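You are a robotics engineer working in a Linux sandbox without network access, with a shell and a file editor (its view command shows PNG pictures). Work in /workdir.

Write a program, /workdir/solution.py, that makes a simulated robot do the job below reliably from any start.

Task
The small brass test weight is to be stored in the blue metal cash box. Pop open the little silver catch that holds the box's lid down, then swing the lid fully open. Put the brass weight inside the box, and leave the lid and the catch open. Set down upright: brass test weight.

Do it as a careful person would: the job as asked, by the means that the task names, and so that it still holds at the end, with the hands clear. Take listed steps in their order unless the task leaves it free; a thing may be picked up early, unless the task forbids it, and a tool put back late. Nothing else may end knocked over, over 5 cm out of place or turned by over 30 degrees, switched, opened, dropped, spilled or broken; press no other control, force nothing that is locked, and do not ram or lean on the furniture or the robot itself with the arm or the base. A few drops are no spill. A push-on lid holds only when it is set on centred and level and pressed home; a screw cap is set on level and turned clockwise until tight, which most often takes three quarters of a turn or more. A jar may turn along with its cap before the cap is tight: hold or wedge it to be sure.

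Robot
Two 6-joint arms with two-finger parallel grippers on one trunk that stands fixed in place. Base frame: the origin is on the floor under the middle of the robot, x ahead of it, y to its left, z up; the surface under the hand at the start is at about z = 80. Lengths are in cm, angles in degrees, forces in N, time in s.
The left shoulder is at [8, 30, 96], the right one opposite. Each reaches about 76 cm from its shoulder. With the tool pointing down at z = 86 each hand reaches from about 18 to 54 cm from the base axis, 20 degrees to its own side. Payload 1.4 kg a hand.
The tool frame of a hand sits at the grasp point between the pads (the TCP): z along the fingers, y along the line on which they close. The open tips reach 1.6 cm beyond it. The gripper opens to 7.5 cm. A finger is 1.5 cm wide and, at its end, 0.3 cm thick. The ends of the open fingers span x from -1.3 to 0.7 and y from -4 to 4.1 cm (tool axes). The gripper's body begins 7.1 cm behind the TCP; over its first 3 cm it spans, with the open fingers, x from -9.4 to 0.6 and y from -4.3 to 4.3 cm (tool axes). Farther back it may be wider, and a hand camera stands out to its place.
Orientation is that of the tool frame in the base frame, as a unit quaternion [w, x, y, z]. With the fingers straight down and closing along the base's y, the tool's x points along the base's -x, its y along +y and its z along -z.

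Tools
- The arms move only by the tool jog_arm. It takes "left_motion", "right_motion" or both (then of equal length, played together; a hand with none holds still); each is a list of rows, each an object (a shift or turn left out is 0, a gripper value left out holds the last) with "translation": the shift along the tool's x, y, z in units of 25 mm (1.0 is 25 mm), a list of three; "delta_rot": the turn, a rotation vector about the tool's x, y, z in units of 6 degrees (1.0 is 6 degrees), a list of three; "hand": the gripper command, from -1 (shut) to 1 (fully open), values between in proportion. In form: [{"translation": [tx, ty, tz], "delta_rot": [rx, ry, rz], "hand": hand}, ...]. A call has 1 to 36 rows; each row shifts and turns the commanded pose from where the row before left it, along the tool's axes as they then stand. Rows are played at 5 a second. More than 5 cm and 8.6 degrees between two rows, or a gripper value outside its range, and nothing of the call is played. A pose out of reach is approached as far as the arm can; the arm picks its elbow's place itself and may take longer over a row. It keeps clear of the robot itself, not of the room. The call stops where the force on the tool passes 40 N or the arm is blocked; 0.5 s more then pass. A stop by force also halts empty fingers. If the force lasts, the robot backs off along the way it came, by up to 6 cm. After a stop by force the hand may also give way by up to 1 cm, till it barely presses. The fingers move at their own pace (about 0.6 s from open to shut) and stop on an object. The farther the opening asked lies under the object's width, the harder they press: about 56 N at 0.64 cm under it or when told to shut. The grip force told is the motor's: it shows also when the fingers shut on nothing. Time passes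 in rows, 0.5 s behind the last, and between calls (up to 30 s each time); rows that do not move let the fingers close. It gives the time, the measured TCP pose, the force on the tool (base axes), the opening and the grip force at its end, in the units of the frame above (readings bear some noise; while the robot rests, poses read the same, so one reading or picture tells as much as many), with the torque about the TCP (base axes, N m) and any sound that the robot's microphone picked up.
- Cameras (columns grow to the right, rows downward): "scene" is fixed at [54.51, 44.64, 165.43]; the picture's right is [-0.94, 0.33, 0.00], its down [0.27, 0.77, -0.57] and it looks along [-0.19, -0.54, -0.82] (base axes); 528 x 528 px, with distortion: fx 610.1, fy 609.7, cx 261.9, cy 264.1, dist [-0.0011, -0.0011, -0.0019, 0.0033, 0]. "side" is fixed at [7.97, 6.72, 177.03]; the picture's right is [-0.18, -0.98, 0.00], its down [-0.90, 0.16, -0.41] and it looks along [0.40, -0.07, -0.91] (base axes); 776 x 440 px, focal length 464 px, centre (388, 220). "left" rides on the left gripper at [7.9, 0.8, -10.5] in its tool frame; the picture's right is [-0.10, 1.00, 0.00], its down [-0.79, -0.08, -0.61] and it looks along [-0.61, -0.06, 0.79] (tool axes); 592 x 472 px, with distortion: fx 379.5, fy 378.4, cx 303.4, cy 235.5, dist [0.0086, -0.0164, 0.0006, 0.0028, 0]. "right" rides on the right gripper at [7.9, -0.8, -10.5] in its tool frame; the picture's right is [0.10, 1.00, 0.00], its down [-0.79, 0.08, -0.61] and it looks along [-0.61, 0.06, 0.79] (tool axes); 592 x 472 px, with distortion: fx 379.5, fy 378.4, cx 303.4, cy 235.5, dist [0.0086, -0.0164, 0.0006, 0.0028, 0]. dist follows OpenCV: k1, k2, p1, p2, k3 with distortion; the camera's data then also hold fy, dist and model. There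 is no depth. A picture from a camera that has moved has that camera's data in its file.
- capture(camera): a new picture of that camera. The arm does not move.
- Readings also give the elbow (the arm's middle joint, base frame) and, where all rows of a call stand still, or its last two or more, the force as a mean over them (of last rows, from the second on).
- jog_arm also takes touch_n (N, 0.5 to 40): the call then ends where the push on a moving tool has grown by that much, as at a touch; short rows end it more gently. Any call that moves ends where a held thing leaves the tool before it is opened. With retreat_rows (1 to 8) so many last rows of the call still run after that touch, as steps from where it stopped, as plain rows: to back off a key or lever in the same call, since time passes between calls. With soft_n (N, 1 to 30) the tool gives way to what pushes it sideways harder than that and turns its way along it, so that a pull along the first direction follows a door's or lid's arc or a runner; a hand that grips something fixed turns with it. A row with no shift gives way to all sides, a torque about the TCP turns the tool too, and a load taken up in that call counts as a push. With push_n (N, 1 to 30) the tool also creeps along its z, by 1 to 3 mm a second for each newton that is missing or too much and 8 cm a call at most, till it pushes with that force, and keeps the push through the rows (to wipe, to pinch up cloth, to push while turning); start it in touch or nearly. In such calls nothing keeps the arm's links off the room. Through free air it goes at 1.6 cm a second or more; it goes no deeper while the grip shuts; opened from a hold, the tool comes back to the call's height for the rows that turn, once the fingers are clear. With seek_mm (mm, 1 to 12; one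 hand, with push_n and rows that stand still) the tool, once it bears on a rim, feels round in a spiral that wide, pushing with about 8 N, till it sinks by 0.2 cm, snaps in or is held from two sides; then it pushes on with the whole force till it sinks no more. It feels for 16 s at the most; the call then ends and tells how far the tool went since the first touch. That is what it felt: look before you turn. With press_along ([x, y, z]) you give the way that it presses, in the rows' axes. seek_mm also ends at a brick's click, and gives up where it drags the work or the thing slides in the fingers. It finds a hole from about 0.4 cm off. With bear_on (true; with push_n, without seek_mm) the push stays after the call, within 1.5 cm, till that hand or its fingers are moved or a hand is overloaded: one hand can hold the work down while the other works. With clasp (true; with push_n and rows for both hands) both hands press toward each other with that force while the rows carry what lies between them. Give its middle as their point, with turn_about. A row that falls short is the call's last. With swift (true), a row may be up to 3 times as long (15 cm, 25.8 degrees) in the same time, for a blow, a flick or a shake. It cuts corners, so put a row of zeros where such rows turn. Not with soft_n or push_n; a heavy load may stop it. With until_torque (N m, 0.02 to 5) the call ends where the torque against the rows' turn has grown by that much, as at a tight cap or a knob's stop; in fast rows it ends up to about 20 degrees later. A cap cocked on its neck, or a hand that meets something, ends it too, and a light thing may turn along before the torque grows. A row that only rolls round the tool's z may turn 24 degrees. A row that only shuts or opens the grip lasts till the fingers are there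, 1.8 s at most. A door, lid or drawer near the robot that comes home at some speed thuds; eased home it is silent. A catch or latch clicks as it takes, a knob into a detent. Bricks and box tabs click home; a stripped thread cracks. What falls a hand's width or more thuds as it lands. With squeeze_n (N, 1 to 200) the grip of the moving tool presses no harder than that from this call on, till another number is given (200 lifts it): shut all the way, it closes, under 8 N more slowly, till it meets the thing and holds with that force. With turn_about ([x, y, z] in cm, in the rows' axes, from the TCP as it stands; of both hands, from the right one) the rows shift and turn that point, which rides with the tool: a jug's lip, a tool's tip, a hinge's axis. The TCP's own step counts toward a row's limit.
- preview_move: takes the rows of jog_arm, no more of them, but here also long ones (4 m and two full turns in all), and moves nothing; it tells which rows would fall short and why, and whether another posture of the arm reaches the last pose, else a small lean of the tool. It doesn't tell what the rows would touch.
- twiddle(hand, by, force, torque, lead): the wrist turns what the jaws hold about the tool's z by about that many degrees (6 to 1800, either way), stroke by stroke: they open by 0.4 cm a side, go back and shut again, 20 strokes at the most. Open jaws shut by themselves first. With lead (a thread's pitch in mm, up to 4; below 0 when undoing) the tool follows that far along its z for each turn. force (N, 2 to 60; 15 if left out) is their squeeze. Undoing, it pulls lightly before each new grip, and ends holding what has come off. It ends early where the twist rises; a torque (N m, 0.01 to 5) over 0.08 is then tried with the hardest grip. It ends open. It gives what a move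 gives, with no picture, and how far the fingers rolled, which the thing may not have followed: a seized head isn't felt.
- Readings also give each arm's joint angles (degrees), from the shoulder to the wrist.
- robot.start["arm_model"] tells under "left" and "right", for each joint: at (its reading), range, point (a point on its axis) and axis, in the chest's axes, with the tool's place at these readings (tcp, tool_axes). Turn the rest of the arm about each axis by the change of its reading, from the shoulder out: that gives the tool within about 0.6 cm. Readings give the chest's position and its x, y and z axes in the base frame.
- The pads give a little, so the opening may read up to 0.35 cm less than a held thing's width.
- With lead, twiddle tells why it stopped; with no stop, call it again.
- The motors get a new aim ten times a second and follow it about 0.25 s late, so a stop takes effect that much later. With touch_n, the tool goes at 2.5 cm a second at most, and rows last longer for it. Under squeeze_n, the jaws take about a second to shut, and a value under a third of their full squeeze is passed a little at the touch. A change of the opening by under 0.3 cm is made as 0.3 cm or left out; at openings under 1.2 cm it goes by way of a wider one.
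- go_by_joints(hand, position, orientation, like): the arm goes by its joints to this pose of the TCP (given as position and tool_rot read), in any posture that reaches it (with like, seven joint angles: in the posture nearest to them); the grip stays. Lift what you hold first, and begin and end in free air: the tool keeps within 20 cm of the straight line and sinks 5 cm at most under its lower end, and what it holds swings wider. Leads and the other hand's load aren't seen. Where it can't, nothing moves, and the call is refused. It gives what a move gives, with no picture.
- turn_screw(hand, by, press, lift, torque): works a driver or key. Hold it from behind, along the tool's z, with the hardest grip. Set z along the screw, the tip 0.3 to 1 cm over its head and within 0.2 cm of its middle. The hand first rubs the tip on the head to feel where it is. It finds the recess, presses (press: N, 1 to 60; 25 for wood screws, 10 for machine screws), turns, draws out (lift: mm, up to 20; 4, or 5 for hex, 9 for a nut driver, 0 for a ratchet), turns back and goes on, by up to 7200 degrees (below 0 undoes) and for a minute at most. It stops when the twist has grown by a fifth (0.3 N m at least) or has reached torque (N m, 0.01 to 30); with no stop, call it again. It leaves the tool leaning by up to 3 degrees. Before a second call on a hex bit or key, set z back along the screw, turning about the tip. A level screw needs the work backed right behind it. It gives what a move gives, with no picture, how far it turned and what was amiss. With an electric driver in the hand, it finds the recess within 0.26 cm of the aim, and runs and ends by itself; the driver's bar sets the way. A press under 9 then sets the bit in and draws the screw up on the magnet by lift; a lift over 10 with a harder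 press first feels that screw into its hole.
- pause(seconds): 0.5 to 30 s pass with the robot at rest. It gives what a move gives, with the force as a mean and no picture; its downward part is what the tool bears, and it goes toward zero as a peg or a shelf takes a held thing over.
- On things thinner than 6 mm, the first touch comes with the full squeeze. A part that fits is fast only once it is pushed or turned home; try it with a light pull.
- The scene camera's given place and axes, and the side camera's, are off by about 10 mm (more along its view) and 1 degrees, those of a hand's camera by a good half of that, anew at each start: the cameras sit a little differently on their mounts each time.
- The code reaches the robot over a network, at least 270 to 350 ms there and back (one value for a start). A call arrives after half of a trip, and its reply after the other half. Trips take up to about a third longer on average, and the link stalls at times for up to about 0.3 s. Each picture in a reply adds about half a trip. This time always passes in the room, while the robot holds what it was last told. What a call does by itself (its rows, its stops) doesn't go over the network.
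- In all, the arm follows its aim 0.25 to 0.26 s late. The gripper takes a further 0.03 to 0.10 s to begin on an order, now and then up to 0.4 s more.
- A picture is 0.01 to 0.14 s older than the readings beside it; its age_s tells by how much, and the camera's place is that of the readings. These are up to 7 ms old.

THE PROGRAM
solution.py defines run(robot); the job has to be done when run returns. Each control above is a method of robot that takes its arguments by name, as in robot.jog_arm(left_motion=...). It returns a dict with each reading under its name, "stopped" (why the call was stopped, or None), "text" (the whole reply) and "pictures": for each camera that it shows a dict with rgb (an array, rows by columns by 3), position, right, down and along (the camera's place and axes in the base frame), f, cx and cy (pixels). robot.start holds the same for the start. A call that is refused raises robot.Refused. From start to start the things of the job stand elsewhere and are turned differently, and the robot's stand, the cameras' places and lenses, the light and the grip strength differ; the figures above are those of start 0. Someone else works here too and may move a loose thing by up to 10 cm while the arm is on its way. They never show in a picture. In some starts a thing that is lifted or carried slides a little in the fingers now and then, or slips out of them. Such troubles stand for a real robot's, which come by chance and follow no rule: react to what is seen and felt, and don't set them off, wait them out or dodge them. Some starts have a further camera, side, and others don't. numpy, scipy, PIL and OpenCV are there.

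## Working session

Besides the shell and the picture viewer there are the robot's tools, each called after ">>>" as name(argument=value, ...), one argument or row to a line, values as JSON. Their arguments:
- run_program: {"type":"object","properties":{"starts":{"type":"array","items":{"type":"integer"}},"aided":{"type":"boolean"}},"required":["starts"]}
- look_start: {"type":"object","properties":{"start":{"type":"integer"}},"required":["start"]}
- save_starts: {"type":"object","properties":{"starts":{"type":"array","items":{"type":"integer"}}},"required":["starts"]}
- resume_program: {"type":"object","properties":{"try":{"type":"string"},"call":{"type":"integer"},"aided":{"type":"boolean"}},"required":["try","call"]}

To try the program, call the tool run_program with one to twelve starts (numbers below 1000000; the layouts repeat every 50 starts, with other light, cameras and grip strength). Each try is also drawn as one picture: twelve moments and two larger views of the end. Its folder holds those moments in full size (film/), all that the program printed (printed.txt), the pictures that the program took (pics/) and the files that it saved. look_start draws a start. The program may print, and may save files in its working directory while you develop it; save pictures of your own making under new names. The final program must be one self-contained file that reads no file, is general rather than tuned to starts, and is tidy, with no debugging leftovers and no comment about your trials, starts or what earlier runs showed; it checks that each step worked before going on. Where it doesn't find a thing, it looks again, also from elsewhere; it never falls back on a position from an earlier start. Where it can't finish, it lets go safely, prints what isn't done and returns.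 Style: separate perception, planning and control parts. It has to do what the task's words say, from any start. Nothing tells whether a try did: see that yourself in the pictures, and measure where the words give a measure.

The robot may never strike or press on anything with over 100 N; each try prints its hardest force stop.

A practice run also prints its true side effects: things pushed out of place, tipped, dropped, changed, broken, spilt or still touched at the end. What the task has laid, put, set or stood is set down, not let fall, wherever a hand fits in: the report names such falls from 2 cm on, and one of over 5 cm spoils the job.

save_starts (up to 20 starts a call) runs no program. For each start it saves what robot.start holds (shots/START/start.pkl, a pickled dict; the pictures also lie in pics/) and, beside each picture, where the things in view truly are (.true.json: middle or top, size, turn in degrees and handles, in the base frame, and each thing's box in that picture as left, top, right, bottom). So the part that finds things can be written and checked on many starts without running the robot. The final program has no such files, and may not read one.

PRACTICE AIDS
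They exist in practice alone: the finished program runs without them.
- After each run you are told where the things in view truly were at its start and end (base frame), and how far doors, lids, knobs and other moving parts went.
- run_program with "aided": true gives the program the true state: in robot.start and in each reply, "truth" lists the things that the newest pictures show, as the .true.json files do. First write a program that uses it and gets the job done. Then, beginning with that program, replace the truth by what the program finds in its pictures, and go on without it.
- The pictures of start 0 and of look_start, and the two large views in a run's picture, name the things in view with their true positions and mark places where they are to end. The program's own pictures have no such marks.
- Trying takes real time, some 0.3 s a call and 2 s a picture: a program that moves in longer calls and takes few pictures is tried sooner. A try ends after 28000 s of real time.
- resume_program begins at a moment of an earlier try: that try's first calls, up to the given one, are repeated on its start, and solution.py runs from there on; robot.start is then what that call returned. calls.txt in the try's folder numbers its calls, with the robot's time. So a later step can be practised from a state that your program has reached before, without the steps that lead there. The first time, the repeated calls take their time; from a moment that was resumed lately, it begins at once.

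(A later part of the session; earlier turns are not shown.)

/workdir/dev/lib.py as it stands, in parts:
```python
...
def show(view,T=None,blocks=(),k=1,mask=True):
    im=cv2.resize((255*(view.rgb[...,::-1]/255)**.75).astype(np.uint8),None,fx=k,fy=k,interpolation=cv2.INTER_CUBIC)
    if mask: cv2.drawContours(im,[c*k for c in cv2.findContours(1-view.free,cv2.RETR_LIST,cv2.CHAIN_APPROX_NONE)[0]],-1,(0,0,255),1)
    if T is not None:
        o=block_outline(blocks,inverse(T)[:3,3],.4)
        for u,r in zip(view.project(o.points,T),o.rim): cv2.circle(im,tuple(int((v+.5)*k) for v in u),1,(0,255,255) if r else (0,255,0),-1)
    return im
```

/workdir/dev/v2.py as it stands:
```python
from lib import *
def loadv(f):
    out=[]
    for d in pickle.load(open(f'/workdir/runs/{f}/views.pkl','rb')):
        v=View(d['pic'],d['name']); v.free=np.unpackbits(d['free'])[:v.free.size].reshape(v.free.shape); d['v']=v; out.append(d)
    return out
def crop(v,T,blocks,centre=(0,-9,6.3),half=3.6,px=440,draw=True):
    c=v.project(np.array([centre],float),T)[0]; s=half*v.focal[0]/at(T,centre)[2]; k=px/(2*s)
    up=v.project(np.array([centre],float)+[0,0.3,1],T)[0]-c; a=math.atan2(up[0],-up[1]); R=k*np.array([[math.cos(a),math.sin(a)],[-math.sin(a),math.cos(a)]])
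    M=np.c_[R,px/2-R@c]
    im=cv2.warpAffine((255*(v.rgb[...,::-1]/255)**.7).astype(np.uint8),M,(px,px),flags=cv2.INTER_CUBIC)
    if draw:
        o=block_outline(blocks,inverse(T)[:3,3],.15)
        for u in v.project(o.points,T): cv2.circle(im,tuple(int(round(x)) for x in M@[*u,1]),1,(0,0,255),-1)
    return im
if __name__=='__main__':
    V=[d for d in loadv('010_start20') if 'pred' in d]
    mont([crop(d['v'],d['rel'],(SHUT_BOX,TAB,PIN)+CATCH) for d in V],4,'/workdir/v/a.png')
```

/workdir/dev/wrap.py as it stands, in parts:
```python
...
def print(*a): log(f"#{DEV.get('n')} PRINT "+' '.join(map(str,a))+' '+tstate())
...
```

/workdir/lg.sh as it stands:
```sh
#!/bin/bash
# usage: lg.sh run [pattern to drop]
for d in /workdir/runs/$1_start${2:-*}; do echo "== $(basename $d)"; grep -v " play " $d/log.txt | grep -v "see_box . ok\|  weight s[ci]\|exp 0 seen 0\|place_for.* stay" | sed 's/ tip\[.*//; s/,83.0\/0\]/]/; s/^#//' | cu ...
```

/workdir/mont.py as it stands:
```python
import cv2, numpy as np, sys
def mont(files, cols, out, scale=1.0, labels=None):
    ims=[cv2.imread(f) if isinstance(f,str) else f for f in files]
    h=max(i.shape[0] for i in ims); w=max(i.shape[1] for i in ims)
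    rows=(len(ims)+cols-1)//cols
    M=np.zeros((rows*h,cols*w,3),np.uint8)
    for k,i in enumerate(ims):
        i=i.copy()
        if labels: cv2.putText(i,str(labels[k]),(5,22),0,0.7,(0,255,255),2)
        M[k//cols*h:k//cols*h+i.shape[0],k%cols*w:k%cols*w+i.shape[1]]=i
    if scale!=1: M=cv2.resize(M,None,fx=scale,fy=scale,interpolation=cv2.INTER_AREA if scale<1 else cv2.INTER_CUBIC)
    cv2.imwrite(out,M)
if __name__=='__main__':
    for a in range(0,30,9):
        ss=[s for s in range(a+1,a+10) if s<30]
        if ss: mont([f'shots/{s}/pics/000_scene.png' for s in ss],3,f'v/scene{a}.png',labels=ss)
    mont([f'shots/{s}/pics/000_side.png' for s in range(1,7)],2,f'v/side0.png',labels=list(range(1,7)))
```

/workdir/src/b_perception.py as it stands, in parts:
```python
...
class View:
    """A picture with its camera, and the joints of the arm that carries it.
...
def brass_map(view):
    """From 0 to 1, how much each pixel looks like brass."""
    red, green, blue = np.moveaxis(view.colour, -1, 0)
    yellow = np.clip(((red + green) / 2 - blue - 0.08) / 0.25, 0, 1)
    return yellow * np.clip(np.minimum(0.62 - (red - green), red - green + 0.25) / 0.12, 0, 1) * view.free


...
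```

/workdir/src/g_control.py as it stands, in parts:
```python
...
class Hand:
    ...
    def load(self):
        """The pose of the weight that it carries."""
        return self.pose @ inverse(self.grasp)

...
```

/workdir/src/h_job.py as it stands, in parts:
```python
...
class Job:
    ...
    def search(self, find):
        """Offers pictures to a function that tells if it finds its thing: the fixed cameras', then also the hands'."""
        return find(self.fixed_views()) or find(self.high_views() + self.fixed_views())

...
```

```bash
cd /workdir && ./lg.sh 029 113 | head -120
```

```text
== 029_start113
10 find_box True [44.83  4.57 11.31] lid0.0 edge0.0 home[0.0,-0] T[c0.0 l-0.0 b44.9,4.1,11.0 w49.5,38.3]
42 read_catch exp 16 seen 50 (16.8) asp2.0 -> 50 T[c50.5 l-0.0 b44.9,4.1,11.0 w49.5,38.3]
42 push_catch right -1.9 40-40
68 read_catch exp 80 seen 80 (13.8) asp2.0 -> 80 T[c80.0 l-0.0 b44.8,4.1,11.0 w49.5,38.3]
68 push_catch right -1.0 80-80
101 swing right w0.0 legs2 -0.4 T[c80.0 l105.0 b44.8,4.3,11.0 w49.5,38.3]
106 find_box True [43.81  4.58 10.58] lid105.0 edge35.0 home[0.2,1] T[c80.0 l105.0 b44.8,4.3,11.0 w49.5,38.3]
108 open_lid 105.0 home[0.2,1] T[c80.0 l105.0 b44.8,4.3,11.0 w49.5,38.3]
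113  weight left 0.95 [50.01 38.03 83.23] up1
115  weight left 0.95 [50.23 37.72 83.6 ] up1
INDUCED SLIDE mode 1
130 PRINT A step failed: induced. T[c80.0 l105.0 b44.8,4.3,11.0 w52.0,38.6,88.9/5]
132  load 0.90 shift[ 0.51 -0.04  3.21] turn[-0.   -0.72 -0.  ] T[c80.0 l105.0 b44.8,4.3,11.0 w52.0,38.6,88.9/5]
147  weight left 0.94 [52.03 38.27 83.24] up1
151 find_box True [44.31  4.46 10.39] lid105.0 edge35.0 home[0.2,1] T[c80.0 l105.0 b44.8,4.3,11.0 w51.7,38.5]
154 find_box True [44.33  4.46 10.4 ] lid105.0 edge35.0 home[0.2,1] T[c80.0 l105.0 b44.8,4.3,11.0 w51.7,38.5]
156 open_lid 105.0 home[0.2,1] T[c80.0 l105.0 b44.8,4.3,11.0 w51.7,38.5]
159  weight left 0.94 [51.68 38.78 82.78] up1
161  weight left 0.95 [51.85 38.76 83.33] up1
168 pick_up l p6 -0.2 [51.65 38.9 ] w3.81 strain[-0.01 -1.59 -0.61  0.02 -1.83  0.12] T[c80.0 l105.0 b44.8,4.3,11.0 w51.9,39.1,90.1/0]
169  load 0.97 shift[-0.08 -0.02  0.02] turn[-0.    2.72  0.  ] T[c80.0 l105.0 b44.8,4.3,11.0 w51.9,39.1,90.1/0]
173  load 0.92 shift[-0.18 -0.05 -0.06] turn[ -0.   -15.96   0.  ] T[c80.0 l105.0 b44.8,4.3,11.0 w39.2,4.0,92.4/7]
173 put_down l p6 -0.5 [39.81  4.14] T[c80.0 l105.0 b44.8,4.3,11.0 w39.2,4.0,92.4/7]
174  load 0.93 shift[-0.08 -0.11 -0.  ] turn[-0.   -2.74  0.  ] T[c80.0 l105.0 b44.8,4.3,11.0 w39.2,4.0,92.4/7]
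179  load 0.94 shift[0.43 0.01 0.38] turn[-0.   13.86 -0.  ] T[c80.0 l105.0 b44.8,4.3,11.0 w53.6,42.9,88.8/15]
179 put_down l p22 -0.0 [54.   44.97] T[c80.0 l105.0 b44.8,4.3,11.0 w53.6,42.9,88.8/15]
180  load 0.96 shift[ 0.03  0.03 -0.01] turn[-0.    1.21  0.  ] T[c80.0 l105.0 b44.8,4.3,11.0 w53.6,42.9,88.8/15]
185  load 0.93 shift[-0.44 -0.04 -0.22] turn[  0.   -14.15   0.  ] T[c80.0 l105.0 b44.8,4.3,11.0 w37.6,2.6,92.3/15]
185 put_down l p8 -0.5 [37.71  2.59] T[c80.0 l105.0 b44.8,4.3,11.0 w37.6,2.6,92.3/15]
186  load 0.95 shift[-0.23 -0.04  0.19] turn[-0.    0.25  0.  ] T[c80.0 l105.0 b44.8,4.3,11.0 w37.6,2.6,92.3/15]
189  load 0.93 shift[0.14 0.04 1.51] turn[-0.  11.5 -0. ] T[c80.0 l105.0 b44.8,4.3,11.0 w39.7,46.9,88.3/16]
189 put_down l p22 -0.0 [41.   44.97] T[c80.0 l105.0 b44.8,4.3,11.0 w39.7,46.9,88.3/16]
190  load 0.96 shift[0.   0.01 0.06] turn[ 0.    0.76 -0.  ] T[c80.0 l105.0 b44.8,4.3,11.0 w39.7,46.9,88.3/16]
    heard: thud
191 PRINT A step failed: the left arm was stopped: stopped in row 21 (left hand): the held thing left the tool; the commanded pose is now the measured
196 find_box True [44.34  4.53 10.54] lid105.0 edge35.0 home[0.3,1] T[c80.0 l105.0 b44.8,4.3,11.0 w53.6,29.9,81.9/90]
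199 find_box True [44.36  4.47 10.51] lid105.0 edge35.0 home[0.2,1] T[c80.0 l105.0 b44.8,4.3,11.0 w53.6,29.9,81.9/90]
201 open_lid 105.0 home[0.2,1] T[c80.0 l105.0 b44.8,4.3,11.0 w53.6,29.9,81.9/90]
204  weight left 0.95 [54.33 29.92 82.01] up0
206  weight left 0.96 [54.51 29.76 82.14] up0
219 pick_up l p-96 -1.7 [50.4  30.32] w3.81 strain[ 0.07 -2.22  0.01  0.43 -0.3   0.16] T[c80.0 l105.0 b44.8,4.3,11.0 w53.0,29.8,87.9/91]
220  load 0.98 shift[ 0.61 -0.02  0.02] turn[-0.   -3.06  0.  ] T[c80.0 l105.0 b44.8,4.3,11.0 w53.0,29.8,87.9/91]
223  load 0.97 shift[ 0.56 -0.02  0.18] turn[-0.   -1.54  0.  ] T[c80.0 l105.0 b44.8,4.3,11.0 w46.6,41.7,87.8/88]
237  weight left 0.97 [47.28 41.05 82.28] up0
237 put_down l p-96 -1.2 [47.   43.57] T[c80.0 l105.0 b44.8,4.3,11.0 w47.3,41.2,81.9/90]
240  weight left 0.93 [47.84 43.21 82.66] up0
242  weight left 0.85 [47.89 42.9  82.72] up0
253 PRINT A step failed: the left arm was stopped: stopped in row 1 (left hand): the held thing left the tool; the commanded pose is now the measured 
258 find_box True [44.36  4.5  10.49] lid105.0 edge35.0 home[0.3,1] T[c80.0 l105.0 b44.8,4.3,11.0 w48.0,41.9,81.9/90]
261 find_box True [44.37  4.55 10.58] lid105.0 edge35.0 home[0.3,1] T[c80.0 l105.0 b44.8,4.3,11.0 w48.0,41.9,81.9/90]
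263 open_lid 105.0 home[0.3,1] T[c80.0 l105.0 b44.8,4.3,11.0 w48.0,41.9,81.9/90]
266  weight left 0.93 [48.34 42.61 82.35] up-0
268  weight left 0.94 [48.51 42.26 82.39] up-0
281 pick_up l p-48 -2.5 [47.55 45.46] w3.84 strain[ 0.   -1.88 -0.8   1.51  4.03 -0.03] T[c80.0 l105.0 b44.8,4.3,11.0 w48.6,37.1,87.4/89]
282  load 0.96 shift[-0.52  0.01 -0.15] turn[0.   1.63 0.  ] T[c80.0 l105.0 b44.8,4.3,11.0 w48.6,37.1,87.4/89]
287  load 0.88 shift[-0.37 -0.01 -0.02] turn[0.   2.49 0.  ] T[c80.0 l105.0 b44.8,4.3,11.0 w41.7,-13.0,88.8/2]
299  weight left 0.90 [ 49.11 -13.25  83.94] up1
301  weight left 0.93 [ 47.16 -13.79  82.9 ] up1
301 put_down l p-48 -1.6 [ 47.   -12.95] T[c80.0 l105.0 b44.8,4.3,11.0 w46.6,-13.2]
305  weight right 0.96 [ 46.47 -12.81  82.43] up1
307  weight right 0.94 [ 46.55 -12.83  82.6 ] up1
319 pick_up r p-12 -0.4 [ 47.16 -13.79] w3.67 strain[-0.16 -1.82 -1.44  0.27  0.15  0.03] T[c80.0 l105.0 b44.8,4.3,11.0 w45.6,-13.6,87.5/1]
320  load 0.91 shift[1.4  0.02 2.64] turn[-0.    4.83 -0.  ] T[c80.0 l105.0 b44.8,4.3,11.0 w45.6,-13.6,87.5/1]
338  weight right 0.93 [ 45.55 -13.31  82.57] up1
338 put_down r p-12 -0.2 [44.15  2.98] T[c80.0 l105.0 b44.8,4.3,11.0 w45.7,-13.6]
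341  weight right 0.96 [ 45.68 -13.49  82.68] up1
343  weight right 0.95 [ 45.63 -13.46  82.64] up1
351 pick_up r p-12 -1.0 [ 45.55 -13.31] w3.84 strain[ 0.06 -1.73 -1.24 -0.3   0.05  0.07] T[c80.0 l105.0 b44.8,4.3,11.0 w45.7,-13.6,90.5/0]
352  load 0.96 shift[-0.36 -0.02 -0.27] turn[-0.    3.15  0.  ] T[c80.0 l105.0 b44.8,4.3,11.0 w45.7,-13.6,90.5/0]
356  load 0.96 shift[-0.25  0.01  0.23] turn[0.   1.56 0.  ] T[c80.0 l105.0 b44.8,4.3,11.0 w44.5,2.4,93.9/9]
372  weight right 0.86 [44.1   3.93 82.53] up1
372 put_down r p-12 -0.2 [44.15  2.98] T[c80.0 l105.0 b44.8,4.3,11.0 w44.7,2.7,83.3/0]
375 find_box True [44.36  4.5  10.48] lid105.0 edge35.0 home[0.3,1] T[c80.0 l105.0 b44.8,4.3,11.0 w44.7,2.7,83.3/0]
375 PRINT The weight stands in the open box. T[c80.0 l105.0 b44.8,4.3,11.0 w44.7,2.7,83.3/0]
END calls 375 t707.8 cpu177 real927 T[c80.0 l105.0 b44.8,4.3,11.0 w44.7,2.7,83.3/0]
```

```bash
cd /workdir && ls runs/029_start113/pics | tr '\n' ' ' | cut -c1-3000; echo; grep -n "def find_load" -A32 src/b_perception.py; grep -n "class WeightMatcher" -A75 src/b_perception.py
```

```text
000_left.json 000_left.png 000_right.json 000_right.png 000_scene.json 000_scene.png 000_side.json 000_side.png 002_left.json 002_left.png 005_left.json 005_left.png 007_right.json 007_right.png 010_right.json 010_right.png 011_scene.json 011_scene.png 012_side.json 012_side.png 013_scene.json 013_scene.png 014_side.json 014_side.png 015_scene.json 015_scene.png 016_side.json 016_side.png 021_right.json 021_right.png 024_right.json 024_right.png 026_right.json 026_right.png 052_right.json 052_right.png 055_right.json 055_right.png 057_right.json 057_right.png 084_right.json 084_right.png 088_right.json 088_right.png 091_right.json 091_right.png 126_right.json 126_right.png 129_scene.json 129_scene.png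 130_side.json 130_side.png 131_scene.json 131_scene.png 132_side.json 132_side.png 134_left.json 134_left.png 138_left.json 138_left.png 140_left.json 140_left.png 159_left.json 159_left.png 175_left.json 175_left.png 178_scene.json 178_scene.png 179_side.json 179_side.png 182_scene.json 182_scene.png 183_side.json 183_side.png 184_scene.json 184_scene.png 185_side.json 185_side.png 188_left.json 188_left.png 190_left.json 190_left.png 199_left.json 199_left.png 202_left.json 202_left.png 204_left.json 204_left.png 205_left.json 205_left.png 210_left.json 210_left.png 211_left.json 211_left.png 216_left.json 216_left.png 217_left.json 217_left.png 218_left.json 218_left.png 221_left.json 221_left.png 222_left.json 222_left.png 228_scene.json 228_scene.png 229_side.json 229_side.png 231_scene.json 231_scene.png 232_side.json 232_side.png 233_scene.json 233_scene.png 234_side.json 234_side.png 237_left.json 237_left.png 239_left.json 239_left.png 254_left.json 254_left.png 257_left.json 257_left.png 272_left.json 272_left.png 276_left.json 276_left.png 278_left.json 278_left.png 293_scene.json 293_scene.png 294_side.json 294_side.png 296_scene.json 296_scene.png 297_side.json 297_side.png 298_scene.json 298_scene.png 299_side.json 299_side.png 302_left.json 302_left.png 304_left.json 304_left.png 319_left.json 319_left.png 324_left.json 324_left.png 337_left.json 337_left.png 339_left.json 339_left.png 343_right.json 343_right.png 346_right.json 346_right.png 359_right.json 359_right.png 378_right.json 378_right.png 381_right.json 381_right.png 383_right.json 383_right.png 392_right.json 392_right.png 395_right.json 395_right.png 396_right.json 396_right.png 413_right.json 413_right.png 415_scene.json 415_scene.png 416_side.json 416_side.png 

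507:def find_load(view, mount, guesses):
508-    """The pose of the tool in the frame of the weight that it holds, from guesses in falling likelihood; and the match."""
509-    back, found = inverse(mount), []
510-    matcher = WeightMatcher(view, at(back @ inverse(guesses), WEIGHT_CORE).mean(0), ())
511-    for rank, guess in enumerate(inverse(guesses)):
512-        relative, score = matcher.fit(lambda x: back @ nudge(guess, np.c_[x[:, :3], x[:, 3:] * Y], GRIP_POINT),
513-                                      (0.5, 0.1, 0.5, 12.0), (0.7, 0.2, 0.7, 15.0))
514-        found.append((inverse(mount @ relative), score - 0.02 * rank))
515-    return max(found, key=lambda pair: pair[1])
516-
517-
518-class Tracker:
519-    """A Kalman filter over the box's place, the place where it belongs, and the errors of arms and fixed cameras."""
520-
521-    ARM_SPREAD = (0.4, 0.8, 0.6, 1.8, 1.0, 2.0, 0.5, 0.4, 0.5, 0.4, 0.6, 0.1)
522-    ARM_DRIFT = np.array([0.0, 0.0, 0.0, 0.4, 0.3, 0.4, 0.15, 0.15, 0.15, 0.0, 0.0, 0.0])
523-    CAMERA_SPREAD = (1.0, 1.0, 1.3, 0.8, 0.8, 0.8)
524-    FIT_ERROR = np.array([0.03, 0.03, 0.03, 0.12, 0.12, 0.12])
525-
526-    def __init__(self, arms, fixed):
527-        self.arms, self.fixed, self.mounts, self.last_joints = arms, fixed, {}, {}
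528-        spreads, self.slots = [1.0] * 6, {"box": slice(0, 3), "home": slice(3, 6)}
529-        for name in list(arms) + list(fixed):
530-            spread = self.ARM_SPREAD if name in arms else self.CAMERA_SPREAD
531-            self.slots[name] = slice(len(spreads), len(spreads) + len(spread))
532-            spreads += spread
533-        self.state, self.covariance = np.zeros(len(spreads)), np.diag(spreads) ** 2
534-
535-    def box(self, state=None, slot="box"):
536-        x, y, yaw = (self.state if state is None else state)[self.slots[slot]]
537-        return pose(turn(Z, yaw), (x, y, TABLE))
538-
539-    def arm(self, side, state=None):
430:class WeightMatcher:
431-    """Tells how well poses of the weight, near a point in the camera's frame, cover the brass in a picture."""
432-
433-    PARTS = [np.array([(r * math.cos(a), r * math.sin(a), z) for r, z in rings for a in np.radians(np.arange(0, 360, 20))])
434-             for rings in WEIGHT_RINGS]
435-    SIZE, REACH = 96, 6.5
436-
437-    def __init__(self, view, centre, hiders):
438-        self.view, self.middle = view, view.project(centre)
439-        self.step = 2 * self.REACH * view.focal[0] / norm(centre) / (centre[2] / norm(centre)) ** 1.5 / self.SIZE
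440-        offsets = (grid(*[np.arange(self.SIZE)] * 2)[:, ::-1] - self.SIZE / 2) * self.step
441-        pixels = self.middle + offsets
442-        shown = view.shows(pixels)
443-        brass = view.nearest(brass_map(view), pixels) * shown
444-        points = view.rays(pixels) * norm(centre)
445-        for block in hiders:
446-            shown &= ~block.hides(np.zeros(3), points) | (brass > 0.5)
447-        self.shown, self.brass = shown.astype(np.float32), (brass * shown).astype(np.float32)
448-
449-    def cover(self, poses):
450-        """For each pose, the pixels that the weight covers."""
451-        masks = np.zeros((len(poses), self.SIZE, self.SIZE), np.uint8)
452-        for part in self.PARTS:
453-            corners = ((self.view.project(part, poses) - self.middle) / self.step + self.SIZE / 2) * 16
454-            for mask, points in zip(masks, np.rint(corners).astype(np.int32)):
455-                cv2.fillConvexPoly(mask, cv2.convexHull(points), 1, shift=4)
456-        return masks.reshape(len(poses), -1).astype(np.float32)
457-
458-    def match(self, poses):
459-        """1 where the weight covers all the brass and nothing else; what is hidden counts for little."""
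460-        masks = self.cover(poses)
461-        shown = masks @ self.shown
462-        return 2 * (masks @ self.brass) / (shown + self.brass.sum() + 0.08 * (masks.sum(-1) - shown) + 1.0)
463-
464-    def fit(self, place, spread, loose):
465-        """The best pose that `place` makes of some numbers, and its match. Numbers cost the less the looser they are."""
466-        def judge(numbers):
467-            return self.match(place(numbers)) - 0.01 * ((numbers / loose) ** 2).sum(-1)
468-
469-        seeds = scatter(300, *[(-2 * width, 2 * width) for width in spread])
470-        numbers, score = evolve(judge, seeds, 0.4 * np.array(spread), rounds=7, size=90)
471-        return place(numbers[None])[0], score
472-
473-
474-def share_in_picture(view, relative):
475-    """How much of the weight, at a pose in the camera's frame, lies within the picture."""
476-    pixels = view.project(np.concatenate(WeightMatcher.PARTS), relative)
477-    return ((pixels > 0) & (pixels < view.size)).all(-1).mean()
478-
479-
480-def find_weight(view, camera, box, lid, allowed, bias, axis=Z):
481-    """Looks for the weight at points that a function allows. Returns its pose and match.
482-
483-    It is taken to stand unless lying matches better by `bias`, or it is seen to lie along its former axis.
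484-    """
485-    back, best = inverse(camera), (None, 0.0)
486-    hiders = [block.moved(back @ box) for block in solid_parts(lid)]
487-    blobs = cv2.morphologyEx((brass_map(view) > 0.5).astype(np.uint8), cv2.MORPH_CLOSE, np.ones((5, 5), np.uint8))
488-    _, _, sizes, middles = cv2.connectedComponentsWithStats(blobs)
489-    rays = view.rays(middles) @ camera[:3, :3].T
490-    ranges = (camera[2, 3] - TABLE - 2.8) / np.maximum(-rays[:, 2], 0.05)
491-    points = camera[:3, 3] + ranges[:, None] * rays
492-    shares = sizes[:, cv2.CC_STAT_AREA] * (ranges / view.focal[0]) ** 2 / 20.0
493-    likely = np.flatnonzero((shares > 0.15) & (shares < 4.0) & allowed(points))
494-    for index in sorted(likely, key=lambda index: abs(math.log(shares[index])))[:4]:
495-        matcher = WeightMatcher(view, at(back, points[index]), hiders)
496-        inside = BODY.distance(at(inverse(box), points[index])) < 0
497-        foot = np.array([points[index, 0], points[index, 1], TABLE + FLOOR * inside])
498-        upright = matcher.fit(lambda x: back @ standing(foot + x), (1.0, 1.0, 0.3), (20, 20, 0.7))
499-        toppled = matcher.fit(lambda x: back @ lying(foot + x[:, :3], x[:, 3]), (0.6, 0.6, 0.3, 90), (20, 20, 0.7, 1e6))
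500-        as_before = (camera @ toppled[0])[:3, 2] @ axis > 0.9
501-        relative, score = upright if upright[1] > toppled[1] - (-0.04 if as_before else bias) else toppled
502-        if score > best[1] and share_in_picture(view, relative) > 0.6:
503-            best = (camera @ relative, score)
504-    return best
505-
```

```bash
cd /workdir && grep -h " load " runs/02[3-9]*/log.txt | awk '{print}' | sed 's/T\[.* w/w/' | python3 -c "
import sys,re
rows=[]
for l in sys.stdin:
    m=re.search(r'load (\S+) shift\[(.*?)\] turn\[(.*?)\]',l)
    if not m: continue
    t=[float(x) for x in m.group(3).split()]; s=[float(x) for x in m.group(2).split()]
    rows.append((abs(t[1]),float(m.group(1)),s,l.strip()))
rows.sort(reverse=True)
print(len(rows))
for r in rows[:30]: print(r[3])
"; cat dev/v6.py; cat dev/lib.py
```

```text
185
#127  load 0.73 shift[-0.02  0.01  0.96] turn[  0.   -29.33   0.  ] w41.3,-2.8,83.7/15]
#126  load 0.73 shift[-0.02  0.01  0.96] turn[  0.   -29.33   0.  ] w41.3,-2.8,83.7/15]
#131  load 0.84 shift[0.1  0.02 1.03] turn[  0.   -28.92  -0.  ] w44.1,1.7,91.8/17]
#173  load 0.92 shift[-0.18 -0.05 -0.06] turn[ -0.   -15.96   0.  ] w39.2,4.0,92.4/7]
#134  load 0.92 shift[-0.27 -0.1   0.19] turn[ -0.   -15.61  -0.  ] w37.2,4.1,92.9/18]
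#185  load 0.93 shift[-0.44 -0.04 -0.22] turn[  0.   -14.15   0.  ] w37.6,2.6,92.3/15]
#179  load 0.94 shift[0.43 0.01 0.38] turn[-0.   13.86 -0.  ] w53.6,42.9,88.8/15]
#117  load 0.86 shift[0.98 0.11 1.23] turn[  0.   -11.99  -0.  ] w49.0,27.1,83.1/0]
#189  load 0.93 shift[0.14 0.04 1.51] turn[-0.  11.5 -0. ] w39.7,46.9,88.3/16]
#146  load 0.86 shift[1.07 0.04 1.33] turn[ -0.   -10.67  -0.  ] w49.6,38.2,88.8/0]
#136  load 0.94 shift[ 0.52 -0.03  0.16] turn[-0.   10.39 -0.  ] w45.6,-5.2,92.7/26]
#104  load 0.63 shift[2.01 0.05 0.76] turn[0.   9.08 0.  ] w61.6,14.3,83.1/1]
#172  load 0.92 shift[-0.23  0.05  0.52] turn[ 0.   -8.75 -0.  ] w42.6,-15.8,93.6/1]
#148  load 0.73 shift[1.65 0.14 1.19] turn[-0.   8.6 -0. ] w36.9,19.0,87.6/19]
#168  load 0.96 shift[-0.32  0.    0.13] turn[-0.    7.79  0.  ] w44.7,-2.1,93.6/1]
#183  load 0.92 shift[-0.88 -0.05  2.44] turn[ 0.   -7.63 -0.  ] w54.2,30.1,83.1/0]
#138  load 0.95 shift[ 0.59  0.06 -0.09] turn[0.   7.34 0.  ] w46.6,34.0,90.2/14]
#219  load 0.91 shift[-0.39 -0.03  0.28] turn[ 0.   -6.66 -0.  ] w49.0,-9.9,94.1/6]
#163  load 0.73 shift[ 1.68 -0.1   1.23] turn[-0.    6.54  0.  ] w38.9,24.4,89.0/0]
#149  load 0.94 shift[-0.47  0.02 -0.04] turn[ 0.   -6.24 -0.  ] w55.5,-11.7,93.2/13]
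#267  load 0.95 shift[ 0.06  0.01 -0.47] turn[-0.   -5.91 -0.  ] w53.3,-4.2,93.9/2]
#114  load 0.90 shift[ 0.11 -0.04 -0.72] turn[ 0.   -5.68 -0.  ] w53.5,-1.6,93.9/8]
#263  load 0.94 shift[ 0.08  0.06 -0.52] turn[-0.   -5.57 -0.  ] w44.9,15.7,90.1/1]
#171  load 0.91 shift[-0.46 -0.07 -0.08] turn[-0.   -5.22  0.  ] w41.3,3.5,93.6/12]
#213  load 0.95 shift[-0.59  0.07 -0.26] turn[ 0.   -5.13 -0.  ] w33.9,4.2,89.9/1]
#211  load 0.79 shift[-0.05  0.08 -0.45] turn[ 0. -5.  0.] w65.9,-6.5,93.8/1]
#183  load 0.97 shift[-0.13 -0.04 -0.21] turn[-0.   -4.98  0.  ] w52.8,32.2,89.5/1]
#139  load 0.70 shift[1.67 0.17 1.3 ] turn[-0.    4.95 -0.  ] w43.8,-1.2,90.7/12]
#221  load 0.95 shift[ 0.07 -0.05 -0.41] turn[ 0.  -4.9 -0. ] w51.0,-7.4,94.0/13]
#217  load 0.95 shift[ 0.03 -0.03 -0.46] turn[ 0.  -4.9 -0. ] w40.1,19.0,89.4/0]
from v2 import *
f=sys.argv[1];ns=list(map(int,sys.argv[2:]));ims=[];L=[]
for d in loadv(f):
    if d['n'] in ns:
        T=d.get('rel'); lid=d.get('lid',0)
        ims.append(cv2.resize(show(d['v'],T,box_blocks(lid)+box_fittings(lid) if T is not None else ()),(592,472)));L.append(d['n'])
mont(ims,3 if len(ims)>4 else 2,'/workdir/v/a.png',labels=L)
import sys,pickle,json,glob,os,time; sys.path.insert(0,'/workdir'); sys.path.insert(0,'/workdir/dev')
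os.environ.setdefault('OMP_NUM_THREADS','1'); os.environ.setdefault('OPENBLAS_NUM_THREADS','1')
for _f in sorted(glob.glob('/workdir/src/*.py')): exec(compile(open(_f).read(),_f,'exec'))
from mont import mont
np.set_printoptions(suppress=True,precision=2,linewidth=200)
def load_start(s):
    st=pickle.load(open(f'/workdir/shots/{s}/start.pkl','rb'));T={}
    for f in glob.glob(f'/workdir/shots/{s}/pics/*.true.json'):
        for t in json.load(open(f))['things']: T[t['name']]=t
    return st,T
def true_box(T):
    y=np.array(T['float box lid']['pivot'][:2])-T['float box catch']['pivot'][:2]
    return pose(turn(Z,math.degrees(math.atan2(y[1],y[0]))-90),[*T['float box']['centre'][:2],80])
def read_pose(r,h):
    w,x,y,z=r[h+'_tool_rot']; return pose(Rotation.from_quat([x,y,z,w]).as_matrix(),r[h+'_position'])
def show(view,T=None,blocks=(),k=1,mask=True):
    im=cv2.resize((255*(view.rgb[...,::-1]/255)**.75).astype(np.uint8),None,fx=k,fy=k,interpolation=cv2.INTER_CUBIC)
    if mask: cv2.drawContours(im,[c*k for c in cv2.findContours(1-view.free,cv2.RETR_LIST,cv2.CHAIN_APPROX_NONE)[0]],-1,(0,0,255),1)
    if T is not None:
        o=block_outline(blocks,inverse(T)[:3,3],.4)
        for u,r in zip(view.project(o.points,T),o.rim): cv2.circle(im,tuple(int((v+.5)*k) for v in u),1,(0,255,255) if r else (0,255,0),-1)
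    return im
```

```bash
cd /workdir/dev && grep -n "def brass_map" -A14 ../src/b_perception.py; cat > v7.py <<'EOF'
from lib import *
from PIL import Image
run=sys.argv[1];ims=[];L=[]
for n in sys.argv[2:]:
    f=glob.glob(f'/workdir/runs/{run}/pics/{n}_*.png')[0]
    j=json.load(open(f[:-3]+'json'));j['rgb']=np.array(Image.open(f).convert('RGB'))
    v=View(j,f.split('_')[-1][:-4])
    ims+= [show(v,mask=False),cv2.cvtColor((255*brass_map(v)).astype(np.uint8),cv2.COLOR_GRAY2BGR)];L+=[n,n]
mont([i[100:420,130:470] for i in ims],4,'/workdir/v/a.png',labels=L)
EOF
python3 v7.py 029_start113 199 204 210 216
```

```text
423:def brass_map(view):
424-    """From 0 to 1, how much each pixel looks like brass."""
425-    red, green, blue = np.moveaxis(view.colour, -1, 0)
426-    yellow = np.clip(((red + green) / 2 - blue - 0.08) / 0.25, 0, 1)
427-    return yellow * np.clip(np.minimum(0.62 - (red - green), red - green + 0.25) / 0.12, 0, 1) * view.free
428-
429-
430-class WeightMatcher:
431-    """Tells how well poses of the weight, near a point in the camera's frame, cover the brass in a picture."""
432-
433-    PARTS = [np.array([(r * math.cos(a), r * math.sin(a), z) for r, z in rings for a in np.radians(np.arange(0, 360, 20))])
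434-             for rings in WEIGHT_RINGS]
435-    SIZE, REACH = 96, 6.5
436-
437-    def __init__(self, view, centre, hiders):
```

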